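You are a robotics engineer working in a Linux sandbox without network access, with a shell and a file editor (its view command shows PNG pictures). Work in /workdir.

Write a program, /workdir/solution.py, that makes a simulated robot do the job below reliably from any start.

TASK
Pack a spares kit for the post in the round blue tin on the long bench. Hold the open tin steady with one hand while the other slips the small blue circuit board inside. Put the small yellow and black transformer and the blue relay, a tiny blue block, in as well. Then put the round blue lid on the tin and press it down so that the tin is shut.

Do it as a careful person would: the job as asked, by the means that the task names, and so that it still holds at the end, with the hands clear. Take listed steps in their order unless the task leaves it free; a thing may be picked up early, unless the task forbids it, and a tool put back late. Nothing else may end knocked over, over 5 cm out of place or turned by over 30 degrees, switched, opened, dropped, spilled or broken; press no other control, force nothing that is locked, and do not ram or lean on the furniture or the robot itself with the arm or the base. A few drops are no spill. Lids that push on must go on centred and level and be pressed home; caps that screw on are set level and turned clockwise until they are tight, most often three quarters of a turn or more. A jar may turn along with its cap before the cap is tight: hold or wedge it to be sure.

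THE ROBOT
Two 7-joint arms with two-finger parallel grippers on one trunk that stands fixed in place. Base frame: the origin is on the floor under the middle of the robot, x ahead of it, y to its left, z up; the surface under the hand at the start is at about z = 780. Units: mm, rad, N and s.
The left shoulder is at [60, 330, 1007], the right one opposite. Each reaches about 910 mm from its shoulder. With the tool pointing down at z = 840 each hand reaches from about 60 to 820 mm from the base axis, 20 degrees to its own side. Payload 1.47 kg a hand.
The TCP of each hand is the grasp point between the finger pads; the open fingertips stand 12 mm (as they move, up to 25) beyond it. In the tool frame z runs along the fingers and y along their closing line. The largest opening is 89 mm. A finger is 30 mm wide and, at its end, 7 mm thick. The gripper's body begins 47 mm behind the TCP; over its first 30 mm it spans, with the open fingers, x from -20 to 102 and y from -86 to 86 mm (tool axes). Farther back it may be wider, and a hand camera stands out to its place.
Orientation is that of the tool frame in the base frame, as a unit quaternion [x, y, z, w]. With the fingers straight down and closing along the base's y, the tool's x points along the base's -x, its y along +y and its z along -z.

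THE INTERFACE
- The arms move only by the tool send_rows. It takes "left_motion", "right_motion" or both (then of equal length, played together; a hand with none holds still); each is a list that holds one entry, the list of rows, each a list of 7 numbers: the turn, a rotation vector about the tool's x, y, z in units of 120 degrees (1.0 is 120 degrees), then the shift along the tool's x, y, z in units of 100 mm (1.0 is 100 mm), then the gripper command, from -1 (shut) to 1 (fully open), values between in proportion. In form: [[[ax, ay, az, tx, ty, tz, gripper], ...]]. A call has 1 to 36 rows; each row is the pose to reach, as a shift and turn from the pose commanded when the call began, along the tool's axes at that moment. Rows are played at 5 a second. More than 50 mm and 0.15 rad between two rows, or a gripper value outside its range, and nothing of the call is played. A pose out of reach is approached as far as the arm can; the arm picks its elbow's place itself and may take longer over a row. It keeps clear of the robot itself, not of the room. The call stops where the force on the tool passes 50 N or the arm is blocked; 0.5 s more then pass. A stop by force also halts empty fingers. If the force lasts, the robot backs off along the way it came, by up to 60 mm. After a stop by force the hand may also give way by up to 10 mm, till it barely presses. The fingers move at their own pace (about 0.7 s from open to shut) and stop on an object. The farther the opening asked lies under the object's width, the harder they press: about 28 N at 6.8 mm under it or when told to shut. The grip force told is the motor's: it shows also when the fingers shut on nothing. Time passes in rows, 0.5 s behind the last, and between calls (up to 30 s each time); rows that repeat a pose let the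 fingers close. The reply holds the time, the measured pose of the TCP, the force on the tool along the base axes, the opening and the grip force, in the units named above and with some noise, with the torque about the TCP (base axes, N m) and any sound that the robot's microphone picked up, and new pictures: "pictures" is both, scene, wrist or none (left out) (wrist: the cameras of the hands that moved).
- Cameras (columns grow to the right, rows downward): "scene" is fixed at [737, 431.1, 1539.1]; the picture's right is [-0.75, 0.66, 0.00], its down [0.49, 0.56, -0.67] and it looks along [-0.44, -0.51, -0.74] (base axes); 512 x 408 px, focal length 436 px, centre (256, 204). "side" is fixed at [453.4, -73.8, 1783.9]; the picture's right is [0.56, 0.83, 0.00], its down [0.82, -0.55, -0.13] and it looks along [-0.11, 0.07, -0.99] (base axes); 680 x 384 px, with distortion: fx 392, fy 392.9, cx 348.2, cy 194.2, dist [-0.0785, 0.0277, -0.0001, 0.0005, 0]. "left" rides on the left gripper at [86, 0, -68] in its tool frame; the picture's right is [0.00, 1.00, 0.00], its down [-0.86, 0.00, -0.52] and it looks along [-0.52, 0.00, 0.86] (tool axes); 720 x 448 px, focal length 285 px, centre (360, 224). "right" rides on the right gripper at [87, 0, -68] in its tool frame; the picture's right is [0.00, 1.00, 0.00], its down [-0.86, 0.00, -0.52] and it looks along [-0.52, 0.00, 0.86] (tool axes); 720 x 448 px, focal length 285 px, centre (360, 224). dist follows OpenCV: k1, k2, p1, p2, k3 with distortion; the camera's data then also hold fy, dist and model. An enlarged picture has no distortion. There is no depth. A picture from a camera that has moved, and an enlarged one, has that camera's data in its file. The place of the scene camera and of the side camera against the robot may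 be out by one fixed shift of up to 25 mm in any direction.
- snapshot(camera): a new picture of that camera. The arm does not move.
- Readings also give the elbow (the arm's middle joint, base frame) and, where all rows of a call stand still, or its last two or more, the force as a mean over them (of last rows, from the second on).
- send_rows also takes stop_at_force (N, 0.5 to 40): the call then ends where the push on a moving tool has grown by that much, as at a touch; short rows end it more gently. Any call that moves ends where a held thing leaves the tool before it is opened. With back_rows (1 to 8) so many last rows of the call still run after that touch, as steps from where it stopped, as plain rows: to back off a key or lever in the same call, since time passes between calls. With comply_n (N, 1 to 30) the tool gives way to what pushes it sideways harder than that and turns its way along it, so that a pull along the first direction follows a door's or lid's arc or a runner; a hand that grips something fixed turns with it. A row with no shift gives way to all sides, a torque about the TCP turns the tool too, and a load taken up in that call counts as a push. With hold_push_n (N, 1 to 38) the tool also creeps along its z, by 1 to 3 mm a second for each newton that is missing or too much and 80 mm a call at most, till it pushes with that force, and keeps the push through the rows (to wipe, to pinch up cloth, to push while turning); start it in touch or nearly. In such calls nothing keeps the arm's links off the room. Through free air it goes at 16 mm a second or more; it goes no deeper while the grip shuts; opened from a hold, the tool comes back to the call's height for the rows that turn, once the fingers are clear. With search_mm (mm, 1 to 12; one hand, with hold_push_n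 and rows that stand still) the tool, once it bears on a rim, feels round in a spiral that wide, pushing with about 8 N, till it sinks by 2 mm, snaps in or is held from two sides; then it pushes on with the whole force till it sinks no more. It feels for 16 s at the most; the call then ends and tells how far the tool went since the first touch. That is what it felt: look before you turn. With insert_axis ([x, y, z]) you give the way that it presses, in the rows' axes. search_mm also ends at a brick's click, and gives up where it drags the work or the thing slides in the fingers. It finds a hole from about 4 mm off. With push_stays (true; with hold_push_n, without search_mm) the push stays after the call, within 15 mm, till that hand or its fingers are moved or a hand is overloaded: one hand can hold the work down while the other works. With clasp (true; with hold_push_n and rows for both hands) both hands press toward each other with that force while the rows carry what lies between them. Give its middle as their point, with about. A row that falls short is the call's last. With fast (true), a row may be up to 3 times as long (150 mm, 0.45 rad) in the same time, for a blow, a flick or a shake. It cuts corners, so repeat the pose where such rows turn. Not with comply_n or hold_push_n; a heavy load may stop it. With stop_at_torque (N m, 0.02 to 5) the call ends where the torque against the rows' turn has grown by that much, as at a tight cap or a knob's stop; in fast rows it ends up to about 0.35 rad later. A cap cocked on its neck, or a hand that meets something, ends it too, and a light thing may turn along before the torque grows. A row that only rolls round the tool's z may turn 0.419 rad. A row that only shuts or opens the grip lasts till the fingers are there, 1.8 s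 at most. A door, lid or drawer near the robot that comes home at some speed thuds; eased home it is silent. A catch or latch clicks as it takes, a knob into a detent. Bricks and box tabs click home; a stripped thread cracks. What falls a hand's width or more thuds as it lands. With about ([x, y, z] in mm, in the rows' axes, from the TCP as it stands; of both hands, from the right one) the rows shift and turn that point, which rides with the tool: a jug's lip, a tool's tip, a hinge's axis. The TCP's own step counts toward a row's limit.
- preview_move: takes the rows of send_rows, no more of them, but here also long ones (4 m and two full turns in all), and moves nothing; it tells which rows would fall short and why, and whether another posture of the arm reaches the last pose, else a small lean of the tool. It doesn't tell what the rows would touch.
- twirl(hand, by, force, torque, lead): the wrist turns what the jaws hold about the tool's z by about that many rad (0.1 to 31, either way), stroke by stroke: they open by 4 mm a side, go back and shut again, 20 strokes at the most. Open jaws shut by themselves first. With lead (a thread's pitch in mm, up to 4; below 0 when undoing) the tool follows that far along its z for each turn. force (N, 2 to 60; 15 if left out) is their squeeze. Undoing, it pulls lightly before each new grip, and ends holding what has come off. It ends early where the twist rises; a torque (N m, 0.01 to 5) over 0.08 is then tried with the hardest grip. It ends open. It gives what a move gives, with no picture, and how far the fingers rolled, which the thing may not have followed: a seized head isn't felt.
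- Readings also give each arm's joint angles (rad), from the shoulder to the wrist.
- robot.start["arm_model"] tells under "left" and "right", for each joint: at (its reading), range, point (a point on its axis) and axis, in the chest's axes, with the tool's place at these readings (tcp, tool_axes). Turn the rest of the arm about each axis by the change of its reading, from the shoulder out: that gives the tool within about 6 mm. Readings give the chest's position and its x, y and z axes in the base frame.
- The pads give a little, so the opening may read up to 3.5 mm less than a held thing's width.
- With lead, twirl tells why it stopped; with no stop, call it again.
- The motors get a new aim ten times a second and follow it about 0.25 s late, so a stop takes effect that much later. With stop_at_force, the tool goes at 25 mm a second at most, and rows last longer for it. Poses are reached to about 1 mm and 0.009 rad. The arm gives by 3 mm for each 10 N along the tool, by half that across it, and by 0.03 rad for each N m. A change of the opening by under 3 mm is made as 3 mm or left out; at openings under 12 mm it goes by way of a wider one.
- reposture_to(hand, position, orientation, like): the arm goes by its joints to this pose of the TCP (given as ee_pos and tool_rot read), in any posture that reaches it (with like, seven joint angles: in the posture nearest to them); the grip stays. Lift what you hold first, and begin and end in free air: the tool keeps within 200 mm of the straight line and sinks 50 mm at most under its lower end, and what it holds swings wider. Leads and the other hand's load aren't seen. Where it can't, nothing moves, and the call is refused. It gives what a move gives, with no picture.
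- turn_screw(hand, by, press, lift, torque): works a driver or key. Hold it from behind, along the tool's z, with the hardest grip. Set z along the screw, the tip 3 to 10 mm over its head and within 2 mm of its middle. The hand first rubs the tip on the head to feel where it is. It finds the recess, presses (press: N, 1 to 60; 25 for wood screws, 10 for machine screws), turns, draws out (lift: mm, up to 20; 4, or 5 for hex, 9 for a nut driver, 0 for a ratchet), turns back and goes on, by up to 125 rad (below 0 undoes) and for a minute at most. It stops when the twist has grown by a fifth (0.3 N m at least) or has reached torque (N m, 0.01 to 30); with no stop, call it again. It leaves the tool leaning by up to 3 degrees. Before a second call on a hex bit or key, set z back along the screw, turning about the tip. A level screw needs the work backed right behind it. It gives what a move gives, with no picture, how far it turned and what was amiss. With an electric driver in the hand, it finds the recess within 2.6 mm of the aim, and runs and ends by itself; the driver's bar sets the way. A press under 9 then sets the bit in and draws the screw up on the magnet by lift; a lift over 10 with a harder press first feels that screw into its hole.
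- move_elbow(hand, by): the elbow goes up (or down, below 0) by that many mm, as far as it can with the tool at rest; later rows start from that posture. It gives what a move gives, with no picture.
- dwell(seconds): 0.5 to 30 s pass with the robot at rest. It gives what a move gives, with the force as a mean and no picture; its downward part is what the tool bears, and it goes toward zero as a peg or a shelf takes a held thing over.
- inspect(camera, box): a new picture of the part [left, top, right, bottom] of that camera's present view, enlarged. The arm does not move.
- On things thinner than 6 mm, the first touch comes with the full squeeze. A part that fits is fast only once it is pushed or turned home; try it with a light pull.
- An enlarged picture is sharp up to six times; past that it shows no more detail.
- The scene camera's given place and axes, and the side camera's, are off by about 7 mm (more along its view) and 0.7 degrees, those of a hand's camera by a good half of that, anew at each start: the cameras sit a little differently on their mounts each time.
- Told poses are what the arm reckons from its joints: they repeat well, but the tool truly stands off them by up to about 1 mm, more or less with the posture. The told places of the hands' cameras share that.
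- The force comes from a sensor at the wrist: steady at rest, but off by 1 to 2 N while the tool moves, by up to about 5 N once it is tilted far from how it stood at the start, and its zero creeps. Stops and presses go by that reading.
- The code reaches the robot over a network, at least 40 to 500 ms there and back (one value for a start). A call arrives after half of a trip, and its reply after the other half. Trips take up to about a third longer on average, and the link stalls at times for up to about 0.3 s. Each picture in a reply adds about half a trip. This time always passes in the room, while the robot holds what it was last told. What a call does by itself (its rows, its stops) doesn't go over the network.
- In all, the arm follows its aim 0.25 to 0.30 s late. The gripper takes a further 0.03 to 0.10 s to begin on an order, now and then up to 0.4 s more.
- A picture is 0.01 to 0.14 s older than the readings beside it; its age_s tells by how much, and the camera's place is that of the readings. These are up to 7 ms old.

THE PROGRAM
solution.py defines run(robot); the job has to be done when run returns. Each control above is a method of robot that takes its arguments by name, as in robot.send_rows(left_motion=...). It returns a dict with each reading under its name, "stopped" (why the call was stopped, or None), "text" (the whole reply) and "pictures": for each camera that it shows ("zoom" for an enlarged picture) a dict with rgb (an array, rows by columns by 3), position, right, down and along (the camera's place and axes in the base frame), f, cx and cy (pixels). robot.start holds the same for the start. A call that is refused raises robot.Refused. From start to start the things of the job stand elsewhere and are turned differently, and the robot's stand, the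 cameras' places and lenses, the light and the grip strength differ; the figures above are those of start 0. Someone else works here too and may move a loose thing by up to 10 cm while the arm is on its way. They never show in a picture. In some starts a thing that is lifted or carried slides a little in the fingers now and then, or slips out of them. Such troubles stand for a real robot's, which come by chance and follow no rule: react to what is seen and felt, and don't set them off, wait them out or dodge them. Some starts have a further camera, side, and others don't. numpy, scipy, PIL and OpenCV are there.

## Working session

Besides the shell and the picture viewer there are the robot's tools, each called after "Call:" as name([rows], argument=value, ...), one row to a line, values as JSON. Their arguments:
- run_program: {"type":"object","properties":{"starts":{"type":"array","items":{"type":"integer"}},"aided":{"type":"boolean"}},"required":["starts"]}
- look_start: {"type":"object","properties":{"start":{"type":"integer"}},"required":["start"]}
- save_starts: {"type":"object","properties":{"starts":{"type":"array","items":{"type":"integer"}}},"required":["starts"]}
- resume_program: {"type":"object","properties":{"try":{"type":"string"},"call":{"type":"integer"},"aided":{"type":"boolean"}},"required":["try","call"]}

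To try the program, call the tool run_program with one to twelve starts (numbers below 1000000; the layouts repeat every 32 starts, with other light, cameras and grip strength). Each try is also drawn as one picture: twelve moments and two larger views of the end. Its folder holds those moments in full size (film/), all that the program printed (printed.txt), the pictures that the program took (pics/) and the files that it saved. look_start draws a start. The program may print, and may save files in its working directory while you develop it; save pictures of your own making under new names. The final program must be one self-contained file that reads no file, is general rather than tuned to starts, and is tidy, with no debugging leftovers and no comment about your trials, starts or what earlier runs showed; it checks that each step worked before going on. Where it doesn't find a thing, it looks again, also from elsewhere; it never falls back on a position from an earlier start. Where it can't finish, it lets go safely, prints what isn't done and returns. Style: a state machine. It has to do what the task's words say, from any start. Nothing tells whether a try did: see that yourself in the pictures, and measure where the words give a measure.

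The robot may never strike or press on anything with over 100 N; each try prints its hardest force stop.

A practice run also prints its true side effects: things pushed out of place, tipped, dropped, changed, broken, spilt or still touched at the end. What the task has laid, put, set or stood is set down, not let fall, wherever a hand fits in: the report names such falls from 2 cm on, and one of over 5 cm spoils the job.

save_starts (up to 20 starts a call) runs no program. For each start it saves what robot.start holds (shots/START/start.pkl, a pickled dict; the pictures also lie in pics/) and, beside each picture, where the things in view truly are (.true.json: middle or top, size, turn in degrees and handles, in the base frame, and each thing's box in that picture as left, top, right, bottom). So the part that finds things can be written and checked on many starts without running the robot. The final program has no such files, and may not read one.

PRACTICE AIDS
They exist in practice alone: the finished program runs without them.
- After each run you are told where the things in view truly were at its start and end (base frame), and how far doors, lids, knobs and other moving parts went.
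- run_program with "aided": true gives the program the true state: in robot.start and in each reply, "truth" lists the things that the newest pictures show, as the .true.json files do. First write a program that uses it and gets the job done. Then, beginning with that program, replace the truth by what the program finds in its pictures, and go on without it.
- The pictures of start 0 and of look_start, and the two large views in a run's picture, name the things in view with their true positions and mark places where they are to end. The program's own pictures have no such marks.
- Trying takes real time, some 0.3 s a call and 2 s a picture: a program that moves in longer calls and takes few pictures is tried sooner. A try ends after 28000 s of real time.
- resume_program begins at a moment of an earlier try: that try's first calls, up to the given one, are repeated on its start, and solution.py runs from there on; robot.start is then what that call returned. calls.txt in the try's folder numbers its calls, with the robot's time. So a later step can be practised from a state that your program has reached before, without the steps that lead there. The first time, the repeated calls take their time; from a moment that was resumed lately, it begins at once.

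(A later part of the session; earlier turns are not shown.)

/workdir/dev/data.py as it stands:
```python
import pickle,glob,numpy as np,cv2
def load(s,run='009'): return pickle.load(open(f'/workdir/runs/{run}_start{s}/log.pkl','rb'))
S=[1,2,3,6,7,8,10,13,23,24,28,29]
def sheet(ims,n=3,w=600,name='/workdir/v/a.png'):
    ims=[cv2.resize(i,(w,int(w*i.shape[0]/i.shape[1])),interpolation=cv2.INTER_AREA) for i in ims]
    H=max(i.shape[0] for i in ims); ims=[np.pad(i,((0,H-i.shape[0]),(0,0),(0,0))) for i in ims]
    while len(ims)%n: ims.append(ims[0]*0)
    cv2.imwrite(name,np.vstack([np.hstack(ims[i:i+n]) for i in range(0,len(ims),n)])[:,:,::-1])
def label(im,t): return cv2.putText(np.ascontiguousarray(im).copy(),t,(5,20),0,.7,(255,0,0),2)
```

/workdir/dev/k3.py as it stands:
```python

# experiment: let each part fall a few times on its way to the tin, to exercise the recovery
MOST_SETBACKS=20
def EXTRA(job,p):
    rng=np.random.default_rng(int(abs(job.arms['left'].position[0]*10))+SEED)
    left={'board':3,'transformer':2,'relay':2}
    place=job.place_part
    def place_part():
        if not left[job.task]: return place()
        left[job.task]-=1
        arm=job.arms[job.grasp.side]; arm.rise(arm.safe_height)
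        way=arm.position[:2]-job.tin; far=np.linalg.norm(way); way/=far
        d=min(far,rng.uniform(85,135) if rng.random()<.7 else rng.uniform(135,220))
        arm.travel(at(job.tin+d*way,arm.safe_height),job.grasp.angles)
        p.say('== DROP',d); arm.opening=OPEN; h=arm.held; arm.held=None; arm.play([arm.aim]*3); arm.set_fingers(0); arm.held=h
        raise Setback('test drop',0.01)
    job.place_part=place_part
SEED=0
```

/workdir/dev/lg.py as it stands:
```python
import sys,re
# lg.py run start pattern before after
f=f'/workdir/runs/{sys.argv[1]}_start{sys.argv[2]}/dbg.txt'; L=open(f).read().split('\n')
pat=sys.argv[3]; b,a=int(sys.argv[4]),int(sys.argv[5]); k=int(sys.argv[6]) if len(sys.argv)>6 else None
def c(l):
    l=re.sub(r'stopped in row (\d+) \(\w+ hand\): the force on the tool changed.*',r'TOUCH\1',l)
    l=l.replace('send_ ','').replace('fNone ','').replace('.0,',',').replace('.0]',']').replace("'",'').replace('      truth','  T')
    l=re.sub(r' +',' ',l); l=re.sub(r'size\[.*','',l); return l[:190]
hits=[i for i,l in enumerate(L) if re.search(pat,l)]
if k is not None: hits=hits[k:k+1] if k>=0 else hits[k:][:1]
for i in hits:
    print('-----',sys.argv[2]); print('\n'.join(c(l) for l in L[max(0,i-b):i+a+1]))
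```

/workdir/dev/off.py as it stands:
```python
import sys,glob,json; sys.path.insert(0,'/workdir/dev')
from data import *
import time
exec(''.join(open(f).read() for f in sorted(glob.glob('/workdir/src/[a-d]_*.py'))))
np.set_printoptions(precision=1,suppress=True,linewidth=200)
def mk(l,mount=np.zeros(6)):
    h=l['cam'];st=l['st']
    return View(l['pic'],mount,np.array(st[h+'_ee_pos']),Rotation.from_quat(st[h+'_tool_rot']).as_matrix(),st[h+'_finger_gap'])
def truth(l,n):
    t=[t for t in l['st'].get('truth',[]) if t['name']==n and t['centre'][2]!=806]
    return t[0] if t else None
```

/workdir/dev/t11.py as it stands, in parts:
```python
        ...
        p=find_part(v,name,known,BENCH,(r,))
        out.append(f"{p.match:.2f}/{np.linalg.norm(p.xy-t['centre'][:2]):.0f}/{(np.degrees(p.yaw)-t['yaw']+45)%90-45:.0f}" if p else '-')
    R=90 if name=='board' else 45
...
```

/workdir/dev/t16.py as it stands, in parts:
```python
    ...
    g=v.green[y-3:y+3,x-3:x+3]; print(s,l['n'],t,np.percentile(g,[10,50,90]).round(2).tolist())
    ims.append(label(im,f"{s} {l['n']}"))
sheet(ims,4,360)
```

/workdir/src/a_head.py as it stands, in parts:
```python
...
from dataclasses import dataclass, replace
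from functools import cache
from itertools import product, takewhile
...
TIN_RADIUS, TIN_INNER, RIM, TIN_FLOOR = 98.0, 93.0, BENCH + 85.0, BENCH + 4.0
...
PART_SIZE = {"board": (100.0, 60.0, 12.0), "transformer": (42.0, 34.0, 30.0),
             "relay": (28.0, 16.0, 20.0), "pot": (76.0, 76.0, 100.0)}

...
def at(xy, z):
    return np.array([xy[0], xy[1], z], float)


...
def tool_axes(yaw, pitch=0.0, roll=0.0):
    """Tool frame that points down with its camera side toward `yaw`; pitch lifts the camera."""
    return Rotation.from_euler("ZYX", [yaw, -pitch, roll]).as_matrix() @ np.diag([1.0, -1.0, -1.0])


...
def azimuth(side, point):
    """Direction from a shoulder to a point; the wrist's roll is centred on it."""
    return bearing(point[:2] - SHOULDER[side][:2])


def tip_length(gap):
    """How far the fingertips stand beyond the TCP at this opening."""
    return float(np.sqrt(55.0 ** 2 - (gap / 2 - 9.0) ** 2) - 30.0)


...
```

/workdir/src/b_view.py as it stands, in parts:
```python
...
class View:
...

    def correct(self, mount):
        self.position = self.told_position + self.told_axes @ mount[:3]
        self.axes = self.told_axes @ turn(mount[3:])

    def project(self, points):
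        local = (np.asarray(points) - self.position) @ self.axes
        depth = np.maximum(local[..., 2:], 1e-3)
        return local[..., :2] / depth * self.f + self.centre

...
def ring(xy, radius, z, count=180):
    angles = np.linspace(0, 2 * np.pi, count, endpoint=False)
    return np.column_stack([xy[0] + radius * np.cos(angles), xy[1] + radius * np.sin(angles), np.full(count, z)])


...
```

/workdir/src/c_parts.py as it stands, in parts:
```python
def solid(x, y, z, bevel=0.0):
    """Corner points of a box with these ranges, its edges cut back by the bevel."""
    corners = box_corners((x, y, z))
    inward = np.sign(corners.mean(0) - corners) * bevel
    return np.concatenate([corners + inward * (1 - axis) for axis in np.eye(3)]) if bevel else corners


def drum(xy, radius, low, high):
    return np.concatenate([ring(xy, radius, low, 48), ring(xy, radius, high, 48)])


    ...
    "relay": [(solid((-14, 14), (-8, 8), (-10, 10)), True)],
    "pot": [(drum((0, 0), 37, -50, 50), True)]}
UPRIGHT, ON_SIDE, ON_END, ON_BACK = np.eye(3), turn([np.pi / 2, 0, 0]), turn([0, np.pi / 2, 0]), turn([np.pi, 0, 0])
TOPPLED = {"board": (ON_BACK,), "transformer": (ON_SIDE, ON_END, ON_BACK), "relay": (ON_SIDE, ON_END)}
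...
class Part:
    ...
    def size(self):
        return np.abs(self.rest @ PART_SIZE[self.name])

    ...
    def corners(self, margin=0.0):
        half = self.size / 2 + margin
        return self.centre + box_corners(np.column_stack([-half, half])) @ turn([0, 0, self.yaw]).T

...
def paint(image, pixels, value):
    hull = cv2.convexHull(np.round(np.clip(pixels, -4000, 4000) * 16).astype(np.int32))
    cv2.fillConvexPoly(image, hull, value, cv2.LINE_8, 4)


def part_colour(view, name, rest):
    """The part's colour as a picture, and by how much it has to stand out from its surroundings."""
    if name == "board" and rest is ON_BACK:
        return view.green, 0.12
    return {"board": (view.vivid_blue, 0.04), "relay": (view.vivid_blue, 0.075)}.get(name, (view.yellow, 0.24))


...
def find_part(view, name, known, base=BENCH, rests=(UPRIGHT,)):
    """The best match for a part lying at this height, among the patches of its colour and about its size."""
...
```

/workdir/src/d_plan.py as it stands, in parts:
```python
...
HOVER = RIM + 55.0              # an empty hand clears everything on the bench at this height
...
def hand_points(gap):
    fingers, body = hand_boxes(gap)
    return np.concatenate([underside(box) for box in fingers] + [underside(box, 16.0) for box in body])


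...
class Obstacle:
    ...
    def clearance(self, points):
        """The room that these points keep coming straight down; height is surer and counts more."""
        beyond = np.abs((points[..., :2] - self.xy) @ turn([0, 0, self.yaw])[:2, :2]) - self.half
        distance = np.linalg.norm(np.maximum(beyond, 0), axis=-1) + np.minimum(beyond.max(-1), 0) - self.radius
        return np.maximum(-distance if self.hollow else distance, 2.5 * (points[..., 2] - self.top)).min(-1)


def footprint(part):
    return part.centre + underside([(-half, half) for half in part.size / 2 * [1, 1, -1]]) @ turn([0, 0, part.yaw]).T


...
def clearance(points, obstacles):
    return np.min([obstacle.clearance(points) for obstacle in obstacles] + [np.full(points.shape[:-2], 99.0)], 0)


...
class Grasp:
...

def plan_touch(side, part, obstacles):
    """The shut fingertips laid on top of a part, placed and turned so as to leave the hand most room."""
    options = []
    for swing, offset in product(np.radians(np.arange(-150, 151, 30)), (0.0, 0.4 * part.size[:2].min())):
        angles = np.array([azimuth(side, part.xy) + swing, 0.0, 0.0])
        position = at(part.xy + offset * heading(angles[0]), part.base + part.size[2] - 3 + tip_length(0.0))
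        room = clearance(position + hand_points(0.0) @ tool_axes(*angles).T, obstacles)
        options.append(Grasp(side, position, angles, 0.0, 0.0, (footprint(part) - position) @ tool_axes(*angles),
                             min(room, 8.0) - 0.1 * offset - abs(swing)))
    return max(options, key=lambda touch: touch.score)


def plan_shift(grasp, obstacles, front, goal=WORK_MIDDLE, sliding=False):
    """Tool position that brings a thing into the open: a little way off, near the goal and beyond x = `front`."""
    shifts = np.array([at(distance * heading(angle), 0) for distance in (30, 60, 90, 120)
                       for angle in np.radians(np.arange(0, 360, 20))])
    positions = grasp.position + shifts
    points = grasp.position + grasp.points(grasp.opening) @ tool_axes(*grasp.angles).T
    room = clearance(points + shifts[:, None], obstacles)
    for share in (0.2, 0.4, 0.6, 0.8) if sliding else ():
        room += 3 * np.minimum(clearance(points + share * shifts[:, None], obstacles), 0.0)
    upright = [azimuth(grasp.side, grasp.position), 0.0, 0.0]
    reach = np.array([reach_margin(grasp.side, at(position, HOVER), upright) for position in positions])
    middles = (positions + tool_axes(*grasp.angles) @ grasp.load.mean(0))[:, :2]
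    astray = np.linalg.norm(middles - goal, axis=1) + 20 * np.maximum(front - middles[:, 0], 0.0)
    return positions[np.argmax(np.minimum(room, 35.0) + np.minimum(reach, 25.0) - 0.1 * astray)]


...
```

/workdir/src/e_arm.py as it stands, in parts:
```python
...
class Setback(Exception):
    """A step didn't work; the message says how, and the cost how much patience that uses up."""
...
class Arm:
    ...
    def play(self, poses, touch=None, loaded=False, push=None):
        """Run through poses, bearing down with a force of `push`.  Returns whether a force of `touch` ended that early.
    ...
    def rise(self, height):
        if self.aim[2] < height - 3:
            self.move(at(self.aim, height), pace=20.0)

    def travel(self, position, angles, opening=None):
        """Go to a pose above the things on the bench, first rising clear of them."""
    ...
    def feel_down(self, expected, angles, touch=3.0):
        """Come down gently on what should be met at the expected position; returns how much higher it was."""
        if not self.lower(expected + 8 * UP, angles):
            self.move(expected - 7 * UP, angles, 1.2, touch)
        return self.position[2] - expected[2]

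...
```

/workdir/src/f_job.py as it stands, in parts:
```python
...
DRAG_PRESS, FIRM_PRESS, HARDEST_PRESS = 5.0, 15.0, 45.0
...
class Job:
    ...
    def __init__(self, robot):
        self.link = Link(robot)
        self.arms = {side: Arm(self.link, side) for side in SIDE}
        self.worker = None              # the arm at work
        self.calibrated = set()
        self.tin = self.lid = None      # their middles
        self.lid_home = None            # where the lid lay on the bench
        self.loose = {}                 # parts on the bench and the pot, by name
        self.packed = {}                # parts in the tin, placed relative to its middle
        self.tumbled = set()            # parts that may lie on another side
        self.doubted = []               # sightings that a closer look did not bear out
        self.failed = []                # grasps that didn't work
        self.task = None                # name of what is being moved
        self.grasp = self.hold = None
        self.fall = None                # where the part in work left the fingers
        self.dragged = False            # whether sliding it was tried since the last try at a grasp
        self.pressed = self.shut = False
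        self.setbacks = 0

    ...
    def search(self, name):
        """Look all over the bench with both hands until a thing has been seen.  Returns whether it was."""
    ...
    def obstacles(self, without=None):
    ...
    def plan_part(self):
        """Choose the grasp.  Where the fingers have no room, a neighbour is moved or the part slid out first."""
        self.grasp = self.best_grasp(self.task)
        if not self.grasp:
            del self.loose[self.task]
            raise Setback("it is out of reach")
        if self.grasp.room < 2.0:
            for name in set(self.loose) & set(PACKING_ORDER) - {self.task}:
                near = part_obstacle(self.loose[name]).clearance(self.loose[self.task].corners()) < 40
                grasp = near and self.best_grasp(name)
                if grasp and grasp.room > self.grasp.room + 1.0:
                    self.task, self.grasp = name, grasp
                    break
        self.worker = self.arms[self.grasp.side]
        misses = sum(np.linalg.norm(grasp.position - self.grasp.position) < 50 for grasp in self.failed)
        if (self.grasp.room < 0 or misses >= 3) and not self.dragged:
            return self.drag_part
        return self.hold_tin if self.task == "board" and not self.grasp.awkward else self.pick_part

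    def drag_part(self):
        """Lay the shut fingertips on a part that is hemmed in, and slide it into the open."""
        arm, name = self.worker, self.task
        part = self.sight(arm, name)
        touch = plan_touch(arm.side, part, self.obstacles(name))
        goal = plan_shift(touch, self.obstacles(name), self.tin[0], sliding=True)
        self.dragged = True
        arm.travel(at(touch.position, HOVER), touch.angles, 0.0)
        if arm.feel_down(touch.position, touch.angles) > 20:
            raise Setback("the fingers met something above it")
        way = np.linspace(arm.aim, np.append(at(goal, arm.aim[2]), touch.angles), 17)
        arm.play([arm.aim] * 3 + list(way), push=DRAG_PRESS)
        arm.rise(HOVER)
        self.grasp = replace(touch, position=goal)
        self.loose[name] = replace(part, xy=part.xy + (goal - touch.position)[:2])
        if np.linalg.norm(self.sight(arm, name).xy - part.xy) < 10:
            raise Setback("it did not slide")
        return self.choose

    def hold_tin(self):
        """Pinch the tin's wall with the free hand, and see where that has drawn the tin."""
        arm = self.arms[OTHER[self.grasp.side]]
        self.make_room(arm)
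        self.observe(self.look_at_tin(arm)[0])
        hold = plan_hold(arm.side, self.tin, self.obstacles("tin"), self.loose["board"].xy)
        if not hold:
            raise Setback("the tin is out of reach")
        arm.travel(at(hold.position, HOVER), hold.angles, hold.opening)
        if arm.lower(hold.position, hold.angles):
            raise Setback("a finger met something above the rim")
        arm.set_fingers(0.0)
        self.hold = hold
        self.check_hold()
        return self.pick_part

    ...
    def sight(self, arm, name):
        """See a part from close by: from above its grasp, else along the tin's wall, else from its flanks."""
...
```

```bash
cd /workdir && python dev/lg.py 026 30 "was stopped" 9 8 0; python dev/lg.py 026 27 "== HEM" 2 12 2 | cut -c1-220; for s in 26 27 30 31; do echo "#### $s"; grep -E "^==|SETBACK|plan_shift" runs/026_start$s/dbg.txt | tr -s ' ' | cut -c1-70 | grep -vE "calibrate|choose|start|lid|check" | uniq | tr '\n' ';'; echo; done
```

```text
----- 30
 T [(timing , [359, -81, 790], 74, 0), (biscuit, [348, -110, 822], -87, 0), (transfo, [334, -155, 799], -17, 0), (relay, [571, -228, 790], -143, 0), (lid, [400, 201, 797], 180, 0)]
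 find_part pot [ 395.8 -293. ] yaw18 m0.74 s0.91 
 find_part relay [ 574.2 -226. ] yaw38 m0.90 s1.00 
 plan_touch right [ 574.2 -226. 821.3] [11.4 0. 0. ] op0.0 w0.0 sc8.0 room0.0 awkFalse
== HEM (-15.022729151324938, array([-108.1, 97.4, 0. ]))
125 251.2 r n4 p[ 573.5 -225.6 919.4] a[11.4 -0.1 -0.1] F[ 0.6 -0.4 0.1] g0.0 
126 255.6 r n19 f4.0 p[ 574.1 -226. 829.2] a[11.4 -0.1 -0.1] F[ 0.1 -0.1 0.2] g0.0 
127 257.4 r n13 f3.0 p[ 574.6 -225.7 824.8] a[11.4 -0. -0.1] F[ 0.2 -0.1 0.6] g0.0 TOUCH6
128 259.8 r n20 p[ 553. -206.9 824.8] a[11.3 0.4 -0.2] F[ 0.2 -0.1 0.8] g0.0 stopped in row 9 (right hand): the force on the tool passed its limit at 50 N (the readings are from after the st
!! SETBACK the right arm was stopped: stopped in row 9 (right hand): the force on the tool passed its limit at 50 N (the readings are from after the stop); the commanded pose is now the meas
== recover relay
129 261.4 r n5 p[ 552.7 -206.5 919.9] a[11.3 0.6 -0.2] F[ 0.7 -0.4 -0.5] g0.0 
130 263.0 r n5 p[ 552.8 -206.1 1000.5] a[11.3 0.6 -0.2] F[ 0.7 -0.6 0.1] g0.0 
131 266.6 r n11 p[ 261.2 -479.5 1100.2] a[-0.1 -0. 0.2] F[ 0.7 -0.4 -0.1] g88.9 
132 267.7 move_ r n0 p[ 261.1 -479.6 1100. ] a[-0.1 -0. 0.1] F[ 0.5 -0.2 0.1] g88.9 (ELBOW, array([-0.4, -0.8, -0.1]), [-97, -272.8, 1253]) 
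133 272.3 l n20 p[ 390.7 186.3 1115.4] a[-144.3 0. -0.4] F[ 0. 0.4 -0.1] g88.9 
134 273.9 l n5 p[ 420.4 150.2 1119.2] a[-179.9 -0. -0.2] F[ 0.3 0.4 -0.1] g88.9 
135 273.9 snaps l n0 p[ 420.4 150.2 1119.2] a[-179.9 -0. -0.2] F[ 0.3 0.4 -0.1] g88.9 
----- 27
 find_part relay [ 524.9 -138.6] yaw158 m0.87 s1.00 
 plan_touch right [ 524.9 -138.6 821.3] [22.4 0. 0. ] op0.0 w0.0 sc8.0 room0.0 awkFalse
== HEM (-7.396296137712994, array([-129. , 223.4, 0. ]))
143 313.7 r n7 p[ 524.8 -138.4 919.7] a[22.8 0.1 0.1] F[ 0.1 -0.1 -0.1] g0.0 
144 318.3 r n19 f4.0 p[ 524.8 -138.4 829.1] a[22.3 0. 0.1] F[ 0.2 -0.4 -0.1] g0.0 
145 320.4 r n13 f3.0 p[ 525.2 -138.4 823.9] a[22.3 0.1 0.1] F[ 0.2 0.2 -0.4] g0.0 TOUCH7
146 325.2 r n20 p[396.3 83.8 803.7] a[22.3 0.1 -0.1] F[ 2.2 -4.5 8.1] g0.0 
147 327.2 r n6 p[396.1 84.6 917.4] a[22.3 -0.2 0. ] F[ 0.3 -0.3 -0.2] g0.0 
148 328.7 r n1 p[395.1 84.7 920.2] a[22.7 -0.1 -0.3] F[ 0.2 -0.1 -0.1] g88.9 
149 330.0 move_ r n0 p[395. 84.8 920.2] a[22.7 -0.1 -0.3] F[ 0.4 0.2 -0.4] g88.9 (ELBOW, array([0.4, 0.3, 0.6]), [170.1, -258, 1273.9]) 
150 330.0 snaps r n0 p[395. 84.8 920.2] a[22.7 -0.1 -0.3] F[ 0.4 0.2 -0.4] g88.9 
 T [(timing , [339, -111, 790], 90, 0), (biscuit, [339, -145, 822], -178, 0), (transfo, [342, -192, 799], 93, 0), (relay, [520, -90, 788], -175, 90), (lid, [400, 201, 797], 180, 0)]
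 find_lid [397.7 200.9]
 find_part relay [521.2 -89.3] yaw4 m0.84 s0.99 
151 335.5 r n20 p[396.1 84.6 950. ] a[166.1 0. -0.2] F[ 0.4 -0.2 0.1] g88.9 
#### 26
== drag_part board;== HEM (-8.101979204402284, array([-139.8, 62.2, 0. ]));== plan_part board;== pick_part board;== shift_part board; plan_shift [574.5 -19.9 805.1];== plan_part board;== hold_tin board;== pick_part board;== place_part board;!! SETBACK it slipped out of the fingers;== recover board;== seek_part board;== plan_part board;== hold_tin board;== pick_part board;== place_part board;== drag_part transformer;== HEM (2.1570806437143517, array([-157.6, -175. , 0. ]));== plan_part transformer;== pick_part transformer;== shift_part transformer; plan_shift [555.8 -16.7 815.9];!! SETBACK it slipped out of the fingers;== recover transformer;== seek_part transformer;== plan_part transformer;== pick_part transformer;== place_part transformer;== drag_part relay;== HEM (-8.898297348398017, array([-158.5, 33.7, 0. ]));== plan_part relay;== pick_part relay;== place_part relay;
#### 27
== drag_part board;== HEM (-7.615209168623352, array([-130.5, 179.6, 0. ]));== plan_part board;== drag_part board; plan_shift [518.9 -22.1 813.3];== plan_part board;== hold_tin board;== pick_part board;== place_part board;== drag_part transformer;== HEM (-1.6158734012776392, array([-148.5, -257.2, 0. ]));== plan_part transformer;== pick_part relay;== shift_part relay; plan_shift [ 524.2 -137.8 813. ];== plan_part transformer;== drag_part transformer; plan_shift [ 574.2 -198.9 831.3];== plan_part transformer;== pick_part transformer;== place_part transformer;== drag_part relay;== HEM (-7.396296137712994, array([-129. , 223.4, 0. ]));!! SETBACK it is not where it was seen;== recover relay;== plan_part relay;== pick_part relay;== place_part relay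;
#### 30
== drag_part board;== HEM (-1.3952253855285903, array([-229.4, 166.6, 0. ]));== plan_part board;== drag_part board; plan_shift [482.2 -9.5 813.3];== plan_part board;== hold_tin board;== pick_part board;== place_part board;== drag_part transformer;== HEM (4.208527856269157, array([-29. , 136.5, 0. ]));== plan_part transformer;== pick_part transformer;== place_part transformer;== drag_part relay;== HEM (-15.022729151324938, array([-108.1, 97.4, 0. ]));!! SETBACK the right arm was stopped: stopped in row 9 (right hand): t;== recover relay;== plan_part relay;== pick_part relay;== place_part relay;
#### 31
== drag_part board;== HEM (-35.99886726980937, array([-45. , -77.9, 0. ]));== plan_part board;== drag_part board; plan_shift [613.3 -32.3 813.3];== plan_part board;== hold_tin board;== pick_part board;== place_part board;== drag_part transformer;== HEM (1.7021553849283606, array([-95.5, -10. , 0. ]));== plan_part transformer;== pick_part transformer;== place_part transformer;== drag_part relay;== HEM (-7.71102739933464, array([-63. , 109.1, 0. ]));== plan_part relay;== pick_part relay;== place_part relay;
```

```bash
cd /workdir && cat > dev/t18.py <<'E'
# when did a thing move: t18.py run start name
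import sys,re
run,s,name=sys.argv[1:4]; last=None; prev=''; st=''
for l in open(f'/workdir/runs/{run}_start{s}/dbg.txt'):
    if l.startswith('=='): st=l.strip()
    if re.match(r' *\d+ ',l): prev=re.sub(' +',' ',l.strip())[:75]
    m='truth' in l and re.search(rf"\('{name}[^']*', \[([^\]]*)\], ([-\d.]+), (\d+)",l)
    if m:
        p=list(map(float,m[1].split(',')))
        if last is None or max(abs(a-b) for a,b in zip(p,last))>3: print(st,'|',prev,'|',p,m[2],m[3]); last=p
E
python dev/t18.py 026 27 biscuit; python - <<'E'
def sub(f,a,b,n=1):
    s=open(f).read(); assert s.count(a)==n,(f,a,s.count(a)); open(f,'w').write(s.replace(a,b))
def between(f,a,b,new):
    s=open(f).read(); i=s.index(a); j=s.index(b,i) if b else len(s); open(f,'w').write(s[:i]+new+s[j:])
d='/workdir/src/d_plan.py'
between(d,'def plan_touch(','def plan_shift(','''def plan_touch(side, board, obstacles):
    """The shut fingertips laid on the middle of the board, turned so as to leave the hand most room."""
    position, options = at(board.xy, board.base + board.size[2] - 3 + tip_length(0.0)), []
    for swing in np.radians(np.arange(-150, 151, 15)):
        angles = np.array([azimuth(side, position) + swing, 0.0, 0.0])
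        room = clearance(position + hand_points(0.0) @ tool_axes(*angles).T, obstacles)
        load = (footprint(board) - position) @ tool_axes(*angles)
        options.append(Grasp(side, position, angles, 0.0, 0.0, load, min(room, 8.0) - abs(swing)))
    return max(options, key=lambda touch: touch.score)


''')
f='/workdir/src/f_job.py'
sub(f,'''        misses = sum(np.linalg.norm(grasp.position - self.grasp.position) < 50 for grasp in self.failed)
        if (self.grasp.room < 0 or misses >= 3) and not self.dragged:
            return self.drag_part
        return self.hold_tin if self.task == "board" and not self.grasp.awkward else self.pick_part
''','''        if self.task != "board":
            return self.pick_part
        misses = sum(np.linalg.norm(grasp.position - self.grasp.position) < 50 for grasp in self.failed)
        if (self.grasp.room < 0 or misses >= 3) and not self.dragged:
            return self.drag_board
        return self.pick_part if self.grasp.awkward else self.hold_tin
''')
between(f,'    def drag_part(','    def hold_tin(','''    def drag_board(self):
        """Lay the shut fingertips on the board where it is hemmed in, and slide it into the open."""
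        arm, board = self.worker, self.sight(self.worker, "board")
        touch = plan_touch(arm.side, board, self.obstacles("board"))
        goal = plan_shift(touch, self.obstacles("board"), self.tin[0], sliding=True)
        self.dragged = True
        arm.travel(at(touch.position, HOVER), touch.angles, 0.0)
        if arm.feel_down(touch.position, touch.angles) > 20:
            raise Setback("the fingers met something above it")
        way = np.linspace(arm.aim, np.append(at(goal, arm.aim[2]), touch.angles), 17)
        arm.play([arm.aim] * 3 + list(way), push=DRAG_PRESS)
        arm.rise(HOVER)
        self.grasp = replace(touch, position=goal)
        self.loose["board"] = replace(board, xy=goal[:2])
        if np.linalg.norm(self.sight(arm, "board").xy - board.xy) < 10:
            raise Setback("it did not slide")
        return self.choose

''')
sub(f,'a neighbour is moved or the part slid out first','a neighbour is moved or the board slid out first')
sub(f,'# whether sliding it was tried since the last try at a grasp','# whether the board was slid since the last try at a grasp')
sub('/workdir/dev/hook.py','drag_part','drag_board')
E
./mk.sh k3.py
```

```text
== start None | 1 0.0 snaps l n0 fNone p[ 382.9 82.4 1091.7] a[180. -0.1 0. ] F[0. 0. 0.] g | [361.0, -102.0, 822.0] -179.0 0
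== drag_part board | 50 112.3 snaps r n0 fNone p[518.9 -21.6 920.4] a[ 0.3 -0. -0.1] F[ 0.1 -0.3 | [342.0, -144.0, 822.0] -179.0 0
1645 solution.py
```

Call:
run_program(starts=[0,2,21,22,25,5], aided=true)

```text
start 0: the program ran to its end; ended at 1578 s after 814 calls; force stops 0; side effects: spare relay was dropped, not set down; transformer was let fall 3 cm into its place; relay was let fall 11 cm into its place; picture: runs/027_start0/film.png
truly, at the start (base frame, mm): timing board middle [650.0, 22.0, 786.0], turned 148.0 degrees; biscuit tin middle [357.0, -101.0, 822.0], turned 85.0 degrees; transformer middle [542.0, 3.0, 795.0], turned -137.0 degrees; relay middle [531.0, -249.0, 790.0], turned -113.0 degrees; yellow pot middle [400.0, -340.0, 830.0], turned 180.0 degrees; lid middle [400.0, 150.0, 797.0], turned 180.0 degrees
truly, at the end (base frame, mm): timing board middle [349.0, -74.0, 790.0], turned 72.0 degrees; biscuit tin middle [343.0, -101.0, 822.0], turned 94.0 degrees; transformer middle [430.0, -63.0, 880.0], turned -141.0 degrees; relay middle [306.0, -33.0, 798.0], turned -129.0 degrees; yellow pot middle [400.0, -340.0, 830.0], turned 180.0 degrees; lid middle [400.0, 150.0, 797.0], turned -179.0 degrees; power board middle [540.0, -630.0, 813.0], turned -87.0 degrees
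pick_part (board): the fingers did not close on it
place_part (board): test drop
place_part (board): test drop
pick_part (board): it keeps showing somewhere else
place_part (board): test drop
place_part (transformer): test drop
place_part (relay): test drop
place_part (relay): test drop
fit_lid (lid): it did not go over the rim
fit_lid (lid): it did not go over the rim
fit_lid (lid): it did not go over the rim
fit_lid (lid): it did not go over the rim
fit_lid (lid): it did not go over the rim
fit_lid (lid): it did not go over the rim
fit_lid (lid): it did not go over the rim
fit_lid (lid): it did not go over the rim
fit_lid (lid): it did not go over the rim
fit_lid (lid): it did not go over the rim
fit_lid (lid): it did not go over the rim
fit_lid (lid): it did not go over the rim
fit_lid (lid): it did not go over the rim
fit_lid (lid): it did not go over the rim
fit_lid (lid): it did not go over the rim
fit_lid (lid): it did not go over the rim
fit_lid (lid): it did not go over the rim
fit_lid (lid): it did not go over the rim
Not done: the tin is not shut.

start 2: the program ran to its end; ended at 1126 s after 490 calls; force stops 0; side effects: none; picture: runs/027_start2/film.png
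truly, at the start (base frame, mm): timing board middle [623.0, -138.0, 786.0], turned 19.0 degrees; biscuit tin middle [413.0, -146.0, 822.0], turned 5.0 degrees; transformer middle [644.0, 76.0, 795.0], turned -68.0 degrees; relay middle [588.0, -28.0, 790.0], turned -41.0 degrees; yellow pot middle [400.0, -340.0, 830.0], turned 180.0 degrees; lid middle [400.0, 150.0, 797.0], turned 180.0 degrees
truly, at the end (base frame, mm): timing board middle [439.0, -121.0, 788.0], turned -116.0 degrees; biscuit tin middle [419.0, -143.0, 822.0], turned 13.0 degrees; transformer middle [373.0, -123.0, 799.0], turned 158.0 degrees; relay middle [588.0, -28.0, 790.0], turned -41.0 degrees; yellow pot middle [400.0, -340.0, 830.0], turned 180.0 degrees; lid middle [400.0, 150.0, 797.0], turned 180.0 degrees; power board middle [540.0, -630.0, 813.0], turned -87.0 degrees
place_part (board): it slipped out of the fingers
place_part (board): test drop
place_part (board): test drop
place_part (transformer): it slipped out of the fingers
place_part (transformer): test drop
seek_part (transformer): could not find the transformer
seek_part (transformer): could not find the transformer
check_part (transformer): it does not show in the tin
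seek_part (transformer): could not find the transformer
Not done: the transformer is not in the tin; the relay is not in the tin; the tin is not shut.

start 21: the program ran to its end; ended at 1123 s after 485 calls; force stops 0; side effects: none; picture: runs/027_start21/film.png
truly, at the start (base frame, mm): timing board middle [604.0, -45.0, 786.0], turned 137.0 degrees; biscuit tin middle [386.0, -5.0, 822.0], turned -153.0 degrees; transformer middle [543.0, 165.0, 795.0], turned -105.0 degrees; relay middle [615.0, -172.0, 790.0], turned 77.0 degrees; lid middle [400.0, 250.0, 797.0], turned 180.0 degrees; yellow pot middle [400.0, -240.0, 830.0], turned 180.0 degrees
truly, at the end (base frame, mm): timing board middle [389.0, -32.0, 788.0], turned -86.0 degrees; biscuit tin middle [388.0, -5.0, 822.0], turned -155.0 degrees; transformer middle [383.0, 46.0, 799.0], turned -85.0 degrees; relay middle [615.0, -172.0, 790.0], turned 77.0 degrees; lid middle [400.0, 250.0, 797.0], turned 180.0 degrees; yellow pot middle [400.0, -240.0, 830.0], turned 180.0 degrees; timing board middle [430.0, -710.0, 806.0], turned -85.0 degrees; power board middle [540.0, -530.0, 813.0], turned -87.0 degrees
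place_part (board): test drop
place_part (board): test drop
place_part (board): test drop
place_part (transformer): test drop
place_part (transformer): test drop
check_part (transformer): it does not show in the tin
seek_part (transformer): could not find the transformer
seek_part (transformer): could not find the transformer
seek_part (transformer): could not find the transformer
Not done: the transformer is not in the tin; the relay is not in the tin; the tin is not shut.

start 22: the program ran to its end; ended at 1029 s after 456 calls; force stops 0; side effects: none; picture: runs/027_start22/film.png
truly, at the start (base frame, mm): timing board middle [592.0, 32.0, 786.0], turned -66.0 degrees; biscuit tin middle [302.0, -96.0, 822.0], turned 69.0 degrees; transformer middle [589.0, 142.0, 795.0], turned -41.0 degrees; relay middle [480.0, -71.0, 790.0], turned 123.0 degrees; lid middle [350.0, 200.0, 797.0], turned 180.0 degrees; yellow pot middle [350.0, -290.0, 830.0], turned 180.0 degrees
truly, at the end (base frame, mm): timing board middle [310.0, -77.0, 790.0], turned 79.0 degrees; biscuit tin middle [306.0, -98.0, 822.0], turned 69.0 degrees; transformer middle [292.0, -145.0, 801.0], turned -16.0 degrees; relay middle [255.0, -89.0, 800.0], turned 19.0 degrees; yellow pot middle [350.0, -290.0, 830.0], turned 180.0 degrees; power board middle [490.0, -580.0, 813.0], turned -87.0 degrees; timing board middle [380.0, -760.0, 806.0], turned -85.0 degrees; lid middle [306.0, -99.0, 869.0], turned -180.0 degrees
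place_part (board): test drop
shift_part (board): it slipped out of the fingers
place_part (board): test drop
place_part (board): it slipped out of the fingers
place_part (board): it slipped out of the fingers
place_part (transformer): test drop
place_part (transformer): test drop
place_part (relay): test drop
place_part (relay): test drop
The kit is packed and the tin is shut.

start 25: the program ran to its end; ended at 604 s after 277 calls; force stops 0; side effects: spare transformer was dropped, not set down; spare relay was dropped, not set down; transformer was let fall 11 cm into its place; relay was let fall 12 cm into its place; picture: runs/027_start25/film.png
truly, at the start (base frame, mm): timing board middle [600.0, -24.0, 786.0], turned 57.0 degrees; biscuit tin middle [356.0, -68.0, 822.0], turned 56.0 degrees; transformer middle [603.0, 143.0, 795.0], turned 96.0 degrees; relay middle [564.0, -201.0, 790.0], turned 128.0 degrees; yellow pot middle [400.0, -290.0, 830.0], turned 180.0 degrees; lid middle [400.0, 200.0, 797.0], turned 180.0 degrees
truly, at the end (base frame, mm): timing board middle [355.0, -44.0, 790.0], turned -1.0 degrees; biscuit tin middle [363.0, -71.0, 822.0], turned 54.0 degrees; transformer middle [332.0, -127.0, 799.0], turned -9.0 degrees; relay middle [371.0, -113.0, 794.0], turned 77.0 degrees; yellow pot middle [400.0, -290.0, 830.0], turned 180.0 degrees; power board middle [540.0, -580.0, 813.0], turned -87.0 degrees; timing board middle [430.0, -760.0, 806.0], turned -85.0 degrees
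place_part (board): test drop
place_part (board): test drop
place_part (transformer): test drop
place_part (transformer): test drop
place_part (relay): test drop
place_part (relay): test drop
The kit is packed and the tin is shut.

start 5: the program ran to its end; ended at 790 s after 372 calls; force stops 0; side effects: spare transformer was dropped, not set down; transformer was let fall 12 cm into its place; picture: runs/027_start5/film.png
truly, at the start (base frame, mm): timing board middle [635.0, 102.0, 786.0], turned 168.0 degrees; biscuit tin middle [350.0, -111.0, 822.0], turned 112.0 degrees; transformer middle [542.0, 64.0, 795.0], turned 70.0 degrees; relay middle [530.0, -196.0, 790.0], turned -79.0 degrees; yellow pot middle [400.0, -290.0, 830.0], turned 180.0 degrees; lid middle [400.0, 200.0, 797.0], turned 180.0 degrees
truly, at the end (base frame, mm): timing board middle [340.0, -93.0, 790.0], turned -112.0 degrees; biscuit tin middle [339.0, -118.0, 822.0], turned 118.0 degrees; transformer middle [380.0, -152.0, 799.0], turned -145.0 degrees; relay middle [530.0, -196.0, 790.0], turned -79.0 degrees; lid middle [400.0, 200.0, 797.0], turned 180.0 degrees; yellow pot middle [400.0, -290.0, 830.0], turned 180.0 degrees; power board middle [540.0, -580.0, 813.0], turned -87.0 degrees; timing board middle [430.0, -760.0, 806.0], turned -85.0 degrees
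place_part (board): test drop
place_part (board): it slipped out of the fingers
place_part (board): test drop
place_part (transformer): test drop
seek_part (transformer): could not find the transformer
seek_part (transformer): could not find the transformer
seek_part (transformer): could not find the transformer
Not done: the transformer is not in the tin; the relay is not in the tin; the tin is not shut.
```

```bash
cd /workdir && cat > dev/t19.py <<'E'
# in-tin fits: t19.py run name start:k ...   (the last k looks into the tin)
from off import *
TN={'board':'timing board','transformer':'transformer','relay':'relay'}
run,name=sys.argv[1:3]; ims=[]
for a in sys.argv[3:]:
  s,k=map(int,a.split(':')); got=[]
  for l in load(s,run):
    t=truth(l,TN[name]); u=truth(l,'biscuit tin')
    if not t or not u or l['tag'] not in('check_part','recover'): continue
    if np.linalg.norm(np.array(t['centre'][:2])-u['centre'][:2])>93 or np.linalg.norm(np.array(l['st'][l['cam']+'_ee_pos'][:2])-u['centre'][:2])>30: continue
    got.append(l)
  for l in got[-k:]:
    t=truth(l,TN[name]); u=truth(l,'biscuit tin'); v=mk(l,l['mount'])
    known=np.zeros_like(v.clear); paint(known,v.project(ring(u['centre'][:2],TIN_INNER,RIM)),1.); known*=v.clear
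    out=[]
    for r in (UPRIGHT,)+TOPPLED[name]:
        p=find_part(v,name,known,TIN_FLOOR,(r,)); out.append(f"{p.match:.2f}/{np.linalg.norm(p.xy-t['centre'][:2]):.0f}" if p else '-')
    print(s,l['n'],l['tag'],t['tilt'],t['centre'][2],out)
    x,y=v.project(np.array([*u['centre'][:2],830.])).astype(int); R=160
    crop=lambda a:np.pad(a,((R,R),(R,R),(0,0)))[y:y+2*R,x:x+2*R]
    ims.append(label(crop(l['pic']['rgb']),f"{s} {l['n']}")); c=part_colour(v,name,UPRIGHT)
    ims.append(crop(np.repeat(np.clip(c[0]/c[1]*128,0,255).astype(np.uint8)[...,None],3,2)))
sheet(ims,6,260)
E
python dev/t19.py 027 transformer 2:3 21:6 5:3
```

```text
2 431 check_part 180 799.0 ['-', '-', '-', '-']
2 434 check_part 180 799.0 ['-', '-', '-', '-']
2 443 recover 180 799.0 ['-', '-', '-', '-']
21 312 check_part 180 799.0 ['-', '-', '-', '-']
21 314 check_part 180 799.0 ['-', '-', '-', '-']
21 317 check_part 180 799.0 ['-', '-', '-', '-']
21 328 recover 180 799.0 ['-', '-', '-', '-']
21 385 recover 180 799.0 ['-', '-', '-', '-']
21 438 recover 180 799.0 ['-', '-', '-', '-']
5 205 recover 180 799.0 ['-', '-', '-', '-']
5 264 recover 180 799.0 ['-', '-', '-', '-']
5 321 recover 180 799.0 ['-', '-', '-', '-']
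```

View /workdir/v/a.png

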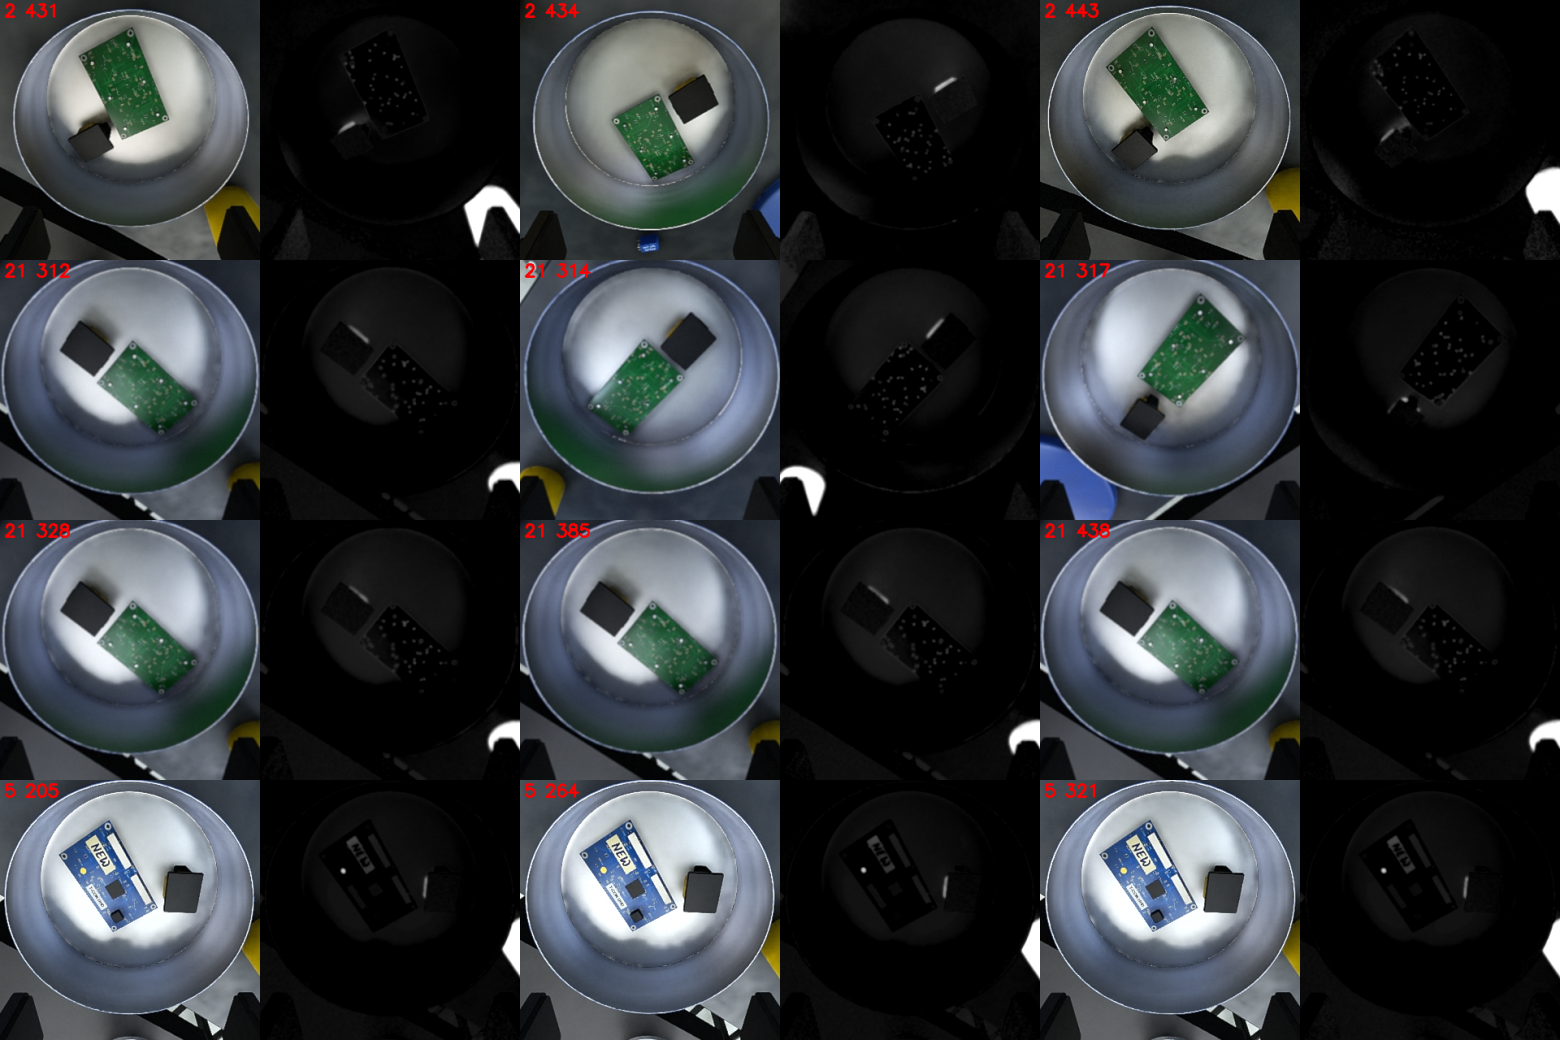

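```bash
cd /workdir && python - <<'E'
def sub(f,a,b,n=1):
    s=open(f).read(); assert s.count(a)==n,(f,a,s.count(a)); open(f,'w').write(s.replace(a,b))
sub('src/b_view.py','''    def correct(self, mount):''','''    @cached_property
    def dark(self):
        """How much darker than the picture's bright parts each pixel's strongest colour is."""
        level = cv2.GaussianBlur(self.rgb, (0, 0), 0.7).max(-1) + 10
        return np.log(np.percentile(level, 95) / level).astype(np.float32)

    def correct(self, mount):''')
sub('src/a_head.py','from functools import cache','from functools import cache, cached_property')
sub('src/a_head.py','''"relay": (28.0, 16.0, 20.0), "pot": (76.0, 76.0, 100.0)}''','''"relay": (28.0, 16.0, 20.0), "pot": (76.0, 76.0, 100.0), "black block": (42.0, 34.0, 30.0)}''')
sub('src/c_parts.py','''    "pot": [(drum((0, 0), 37, -50, 50), True)]}''','''    "pot": [(drum((0, 0), 37, -50, 50), True)],
    "black block": [(solid((-21, 21), (-17, 17), (12, 15)), True), (solid((-21, 21), (-5.5, 5.5), (-15, 12)), True)]}''')
sub('src/c_parts.py','''    return {"board": (view.vivid_blue''','''    if name == "black block":
        return view.dark, 0.8
    return {"board": (view.vivid_blue''')
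E
cat > dev/t20.py <<'E'
from off import *
import collections
def looks(d):
    for l in pickle.load(open(d+'/log.pkl','rb')):
        u=truth(l,'biscuit tin')
        if u and l['tag'] in('check_part','recover') and np.linalg.norm(np.array(l['st'][l['cam']+'_ee_pos'][:2])-u['centre'][:2])<30 and l['st'][l['cam']+'_ee_pos'][2]<1020: yield l,u
D=[]
for d in glob.glob('/workdir/runs/027_*')+glob.glob('/workdir/runs/017_*')+glob.glob('/workdir/runs/026_*'):
    seen=collections.Counter()
    for l,u in looks(d):
        t=truth(l,'transformer'); inside=t and np.linalg.norm(np.array(t['centre'][:2])-u['centre'][:2])<93
        if inside and t['tilt']<150: continue
        seen[bool(inside)]+=1
        if seen[bool(inside)]>(6 if inside else 2): continue
        v=mk(l,l['mount']); known=np.zeros_like(v.clear); paint(known,v.project(ring(u['centre'][:2],TIN_INNER,RIM)),1.); known*=v.clear
        b=truth(l,'timing board')
        if b and np.linalg.norm(np.array(b['centre'][:2])-u['centre'][:2])<93: paint(known,v.project(Part('board',np.array(b['centre'][:2]),np.radians(b['yaw']),TIN_FLOOR,UPRIGHT).corners()),0.)
        D.append((d[-11:],l['n'],v,known,t if inside else None,u))
pc=part_colour
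for c in (0.7,0.85,1.0,1.15):
    globals()['part_colour']=lambda v,n,r:(v.dark,c)
    pos=[];neg=[]
    for d,n,v,known,t,u in D:
        p=find_part(v,'black block',known,TIN_FLOOR)
        if p and np.linalg.norm(p.xy-u['centre'][:2])>TIN_INNER: p=None
        if t: pos.append(f"{p.match:.2f}/{np.linalg.norm(p.xy-t['centre'][:2]):.0f}" if p else '-')
        elif p: neg.append(round(p.match,2))
    print(c,' '.join(pos),'| neg',len(D)-len(pos),sorted(neg)[-6:])
E
python dev/t20.py
```

```text
0.7 0.68/2 0.80/2 0.57/1 0.67/3 0.69/3 0.69/2 0.62/1 0.63/1 0.64/1 - - 0.79/1 - | neg 35 [0.0, 0.0, 0.01, 0.01]
0.85 0.68/2 0.80/2 0.57/1 0.67/3 0.69/3 0.69/2 0.62/1 0.63/1 0.64/1 - - 0.79/1 - | neg 35 [0.0, 0.0, 0.01, 0.01]
1.0 0.68/2 0.80/2 0.57/1 0.67/3 0.69/3 0.69/2 0.62/1 0.63/1 0.64/1 - - 0.79/1 - | neg 35 [0.0, 0.0, 0.01, 0.01]
1.15 0.68/2 0.80/2 0.57/1 0.67/3 0.69/3 0.69/2 0.62/1 0.63/1 0.64/1 - - 0.79/1 - | neg 35 [0.0, 0.0, 0.01, 0.01]
```

```bash
cd /workdir && python - <<'E'
s=open('dev/t20.py').read()
s=s.replace("globals()['part_colour']=lambda v,n,r:(v.dark,c)","sys.modules['off'].part_colour=lambda v,n,r:(v.dark,c)")
s=s.replace("for c in (0.7,0.85,1.0,1.15):","for c in (0.6,0.7,0.8,0.9,1.0):")
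s+='''
ims=[]
for d,n,v,known,t,u in D:
    if not t: continue
    x,y=v.project(np.array([*u['centre'][:2],830.])).astype(int); R=160
    crop=lambda a:np.pad(a,((R,R),(R,R),(0,0)))[y:y+2*R,x:x+2*R]
    ims.append(label(crop(v.rgb.astype(np.uint8)),f"{d[-2:]} {n}")); ims.append(crop(np.repeat(np.clip(v.dark*160*known,0,255).astype(np.uint8)[...,None],3,2)))
sheet(ims[-12:],6,250)
'''
open('dev/t20.py','w').write(s)
E
python dev/t20.py
```

```text
0.6 0.75/2 0.78/1 - 0.74/2 0.75/3 0.74/3 0.89/1 0.89/2 0.90/1 - - 0.86/1 - | neg 35 []
0.7 0.74/2 0.79/1 0.67/1 0.74/2 0.75/2 0.75/2 0.78/1 0.78/1 0.80/1 - - 0.85/1 - | neg 35 [0.01, 0.03]
0.8 0.68/2 0.80/2 0.57/1 0.67/3 0.69/3 0.69/2 0.62/1 0.63/1 0.64/1 - - 0.79/1 - | neg 35 [0.0, 0.0, 0.01, 0.01]
0.9 0.58/3 0.80/2 0.47/0 0.57/3 0.59/3 0.60/3 0.50/1 0.50/1 0.51/1 - - 0.63/1 - | neg 35 [-0.0, 0.0, 0.13]
1.0 0.47/3 0.71/3 0.36/1 0.47/3 0.49/3 0.50/4 0.39/1 0.39/1 0.41/1 - 0.06/12 0.50/0 - | neg 35 [0.0, 0.0, 0.0, 0.0, 0.1]
```

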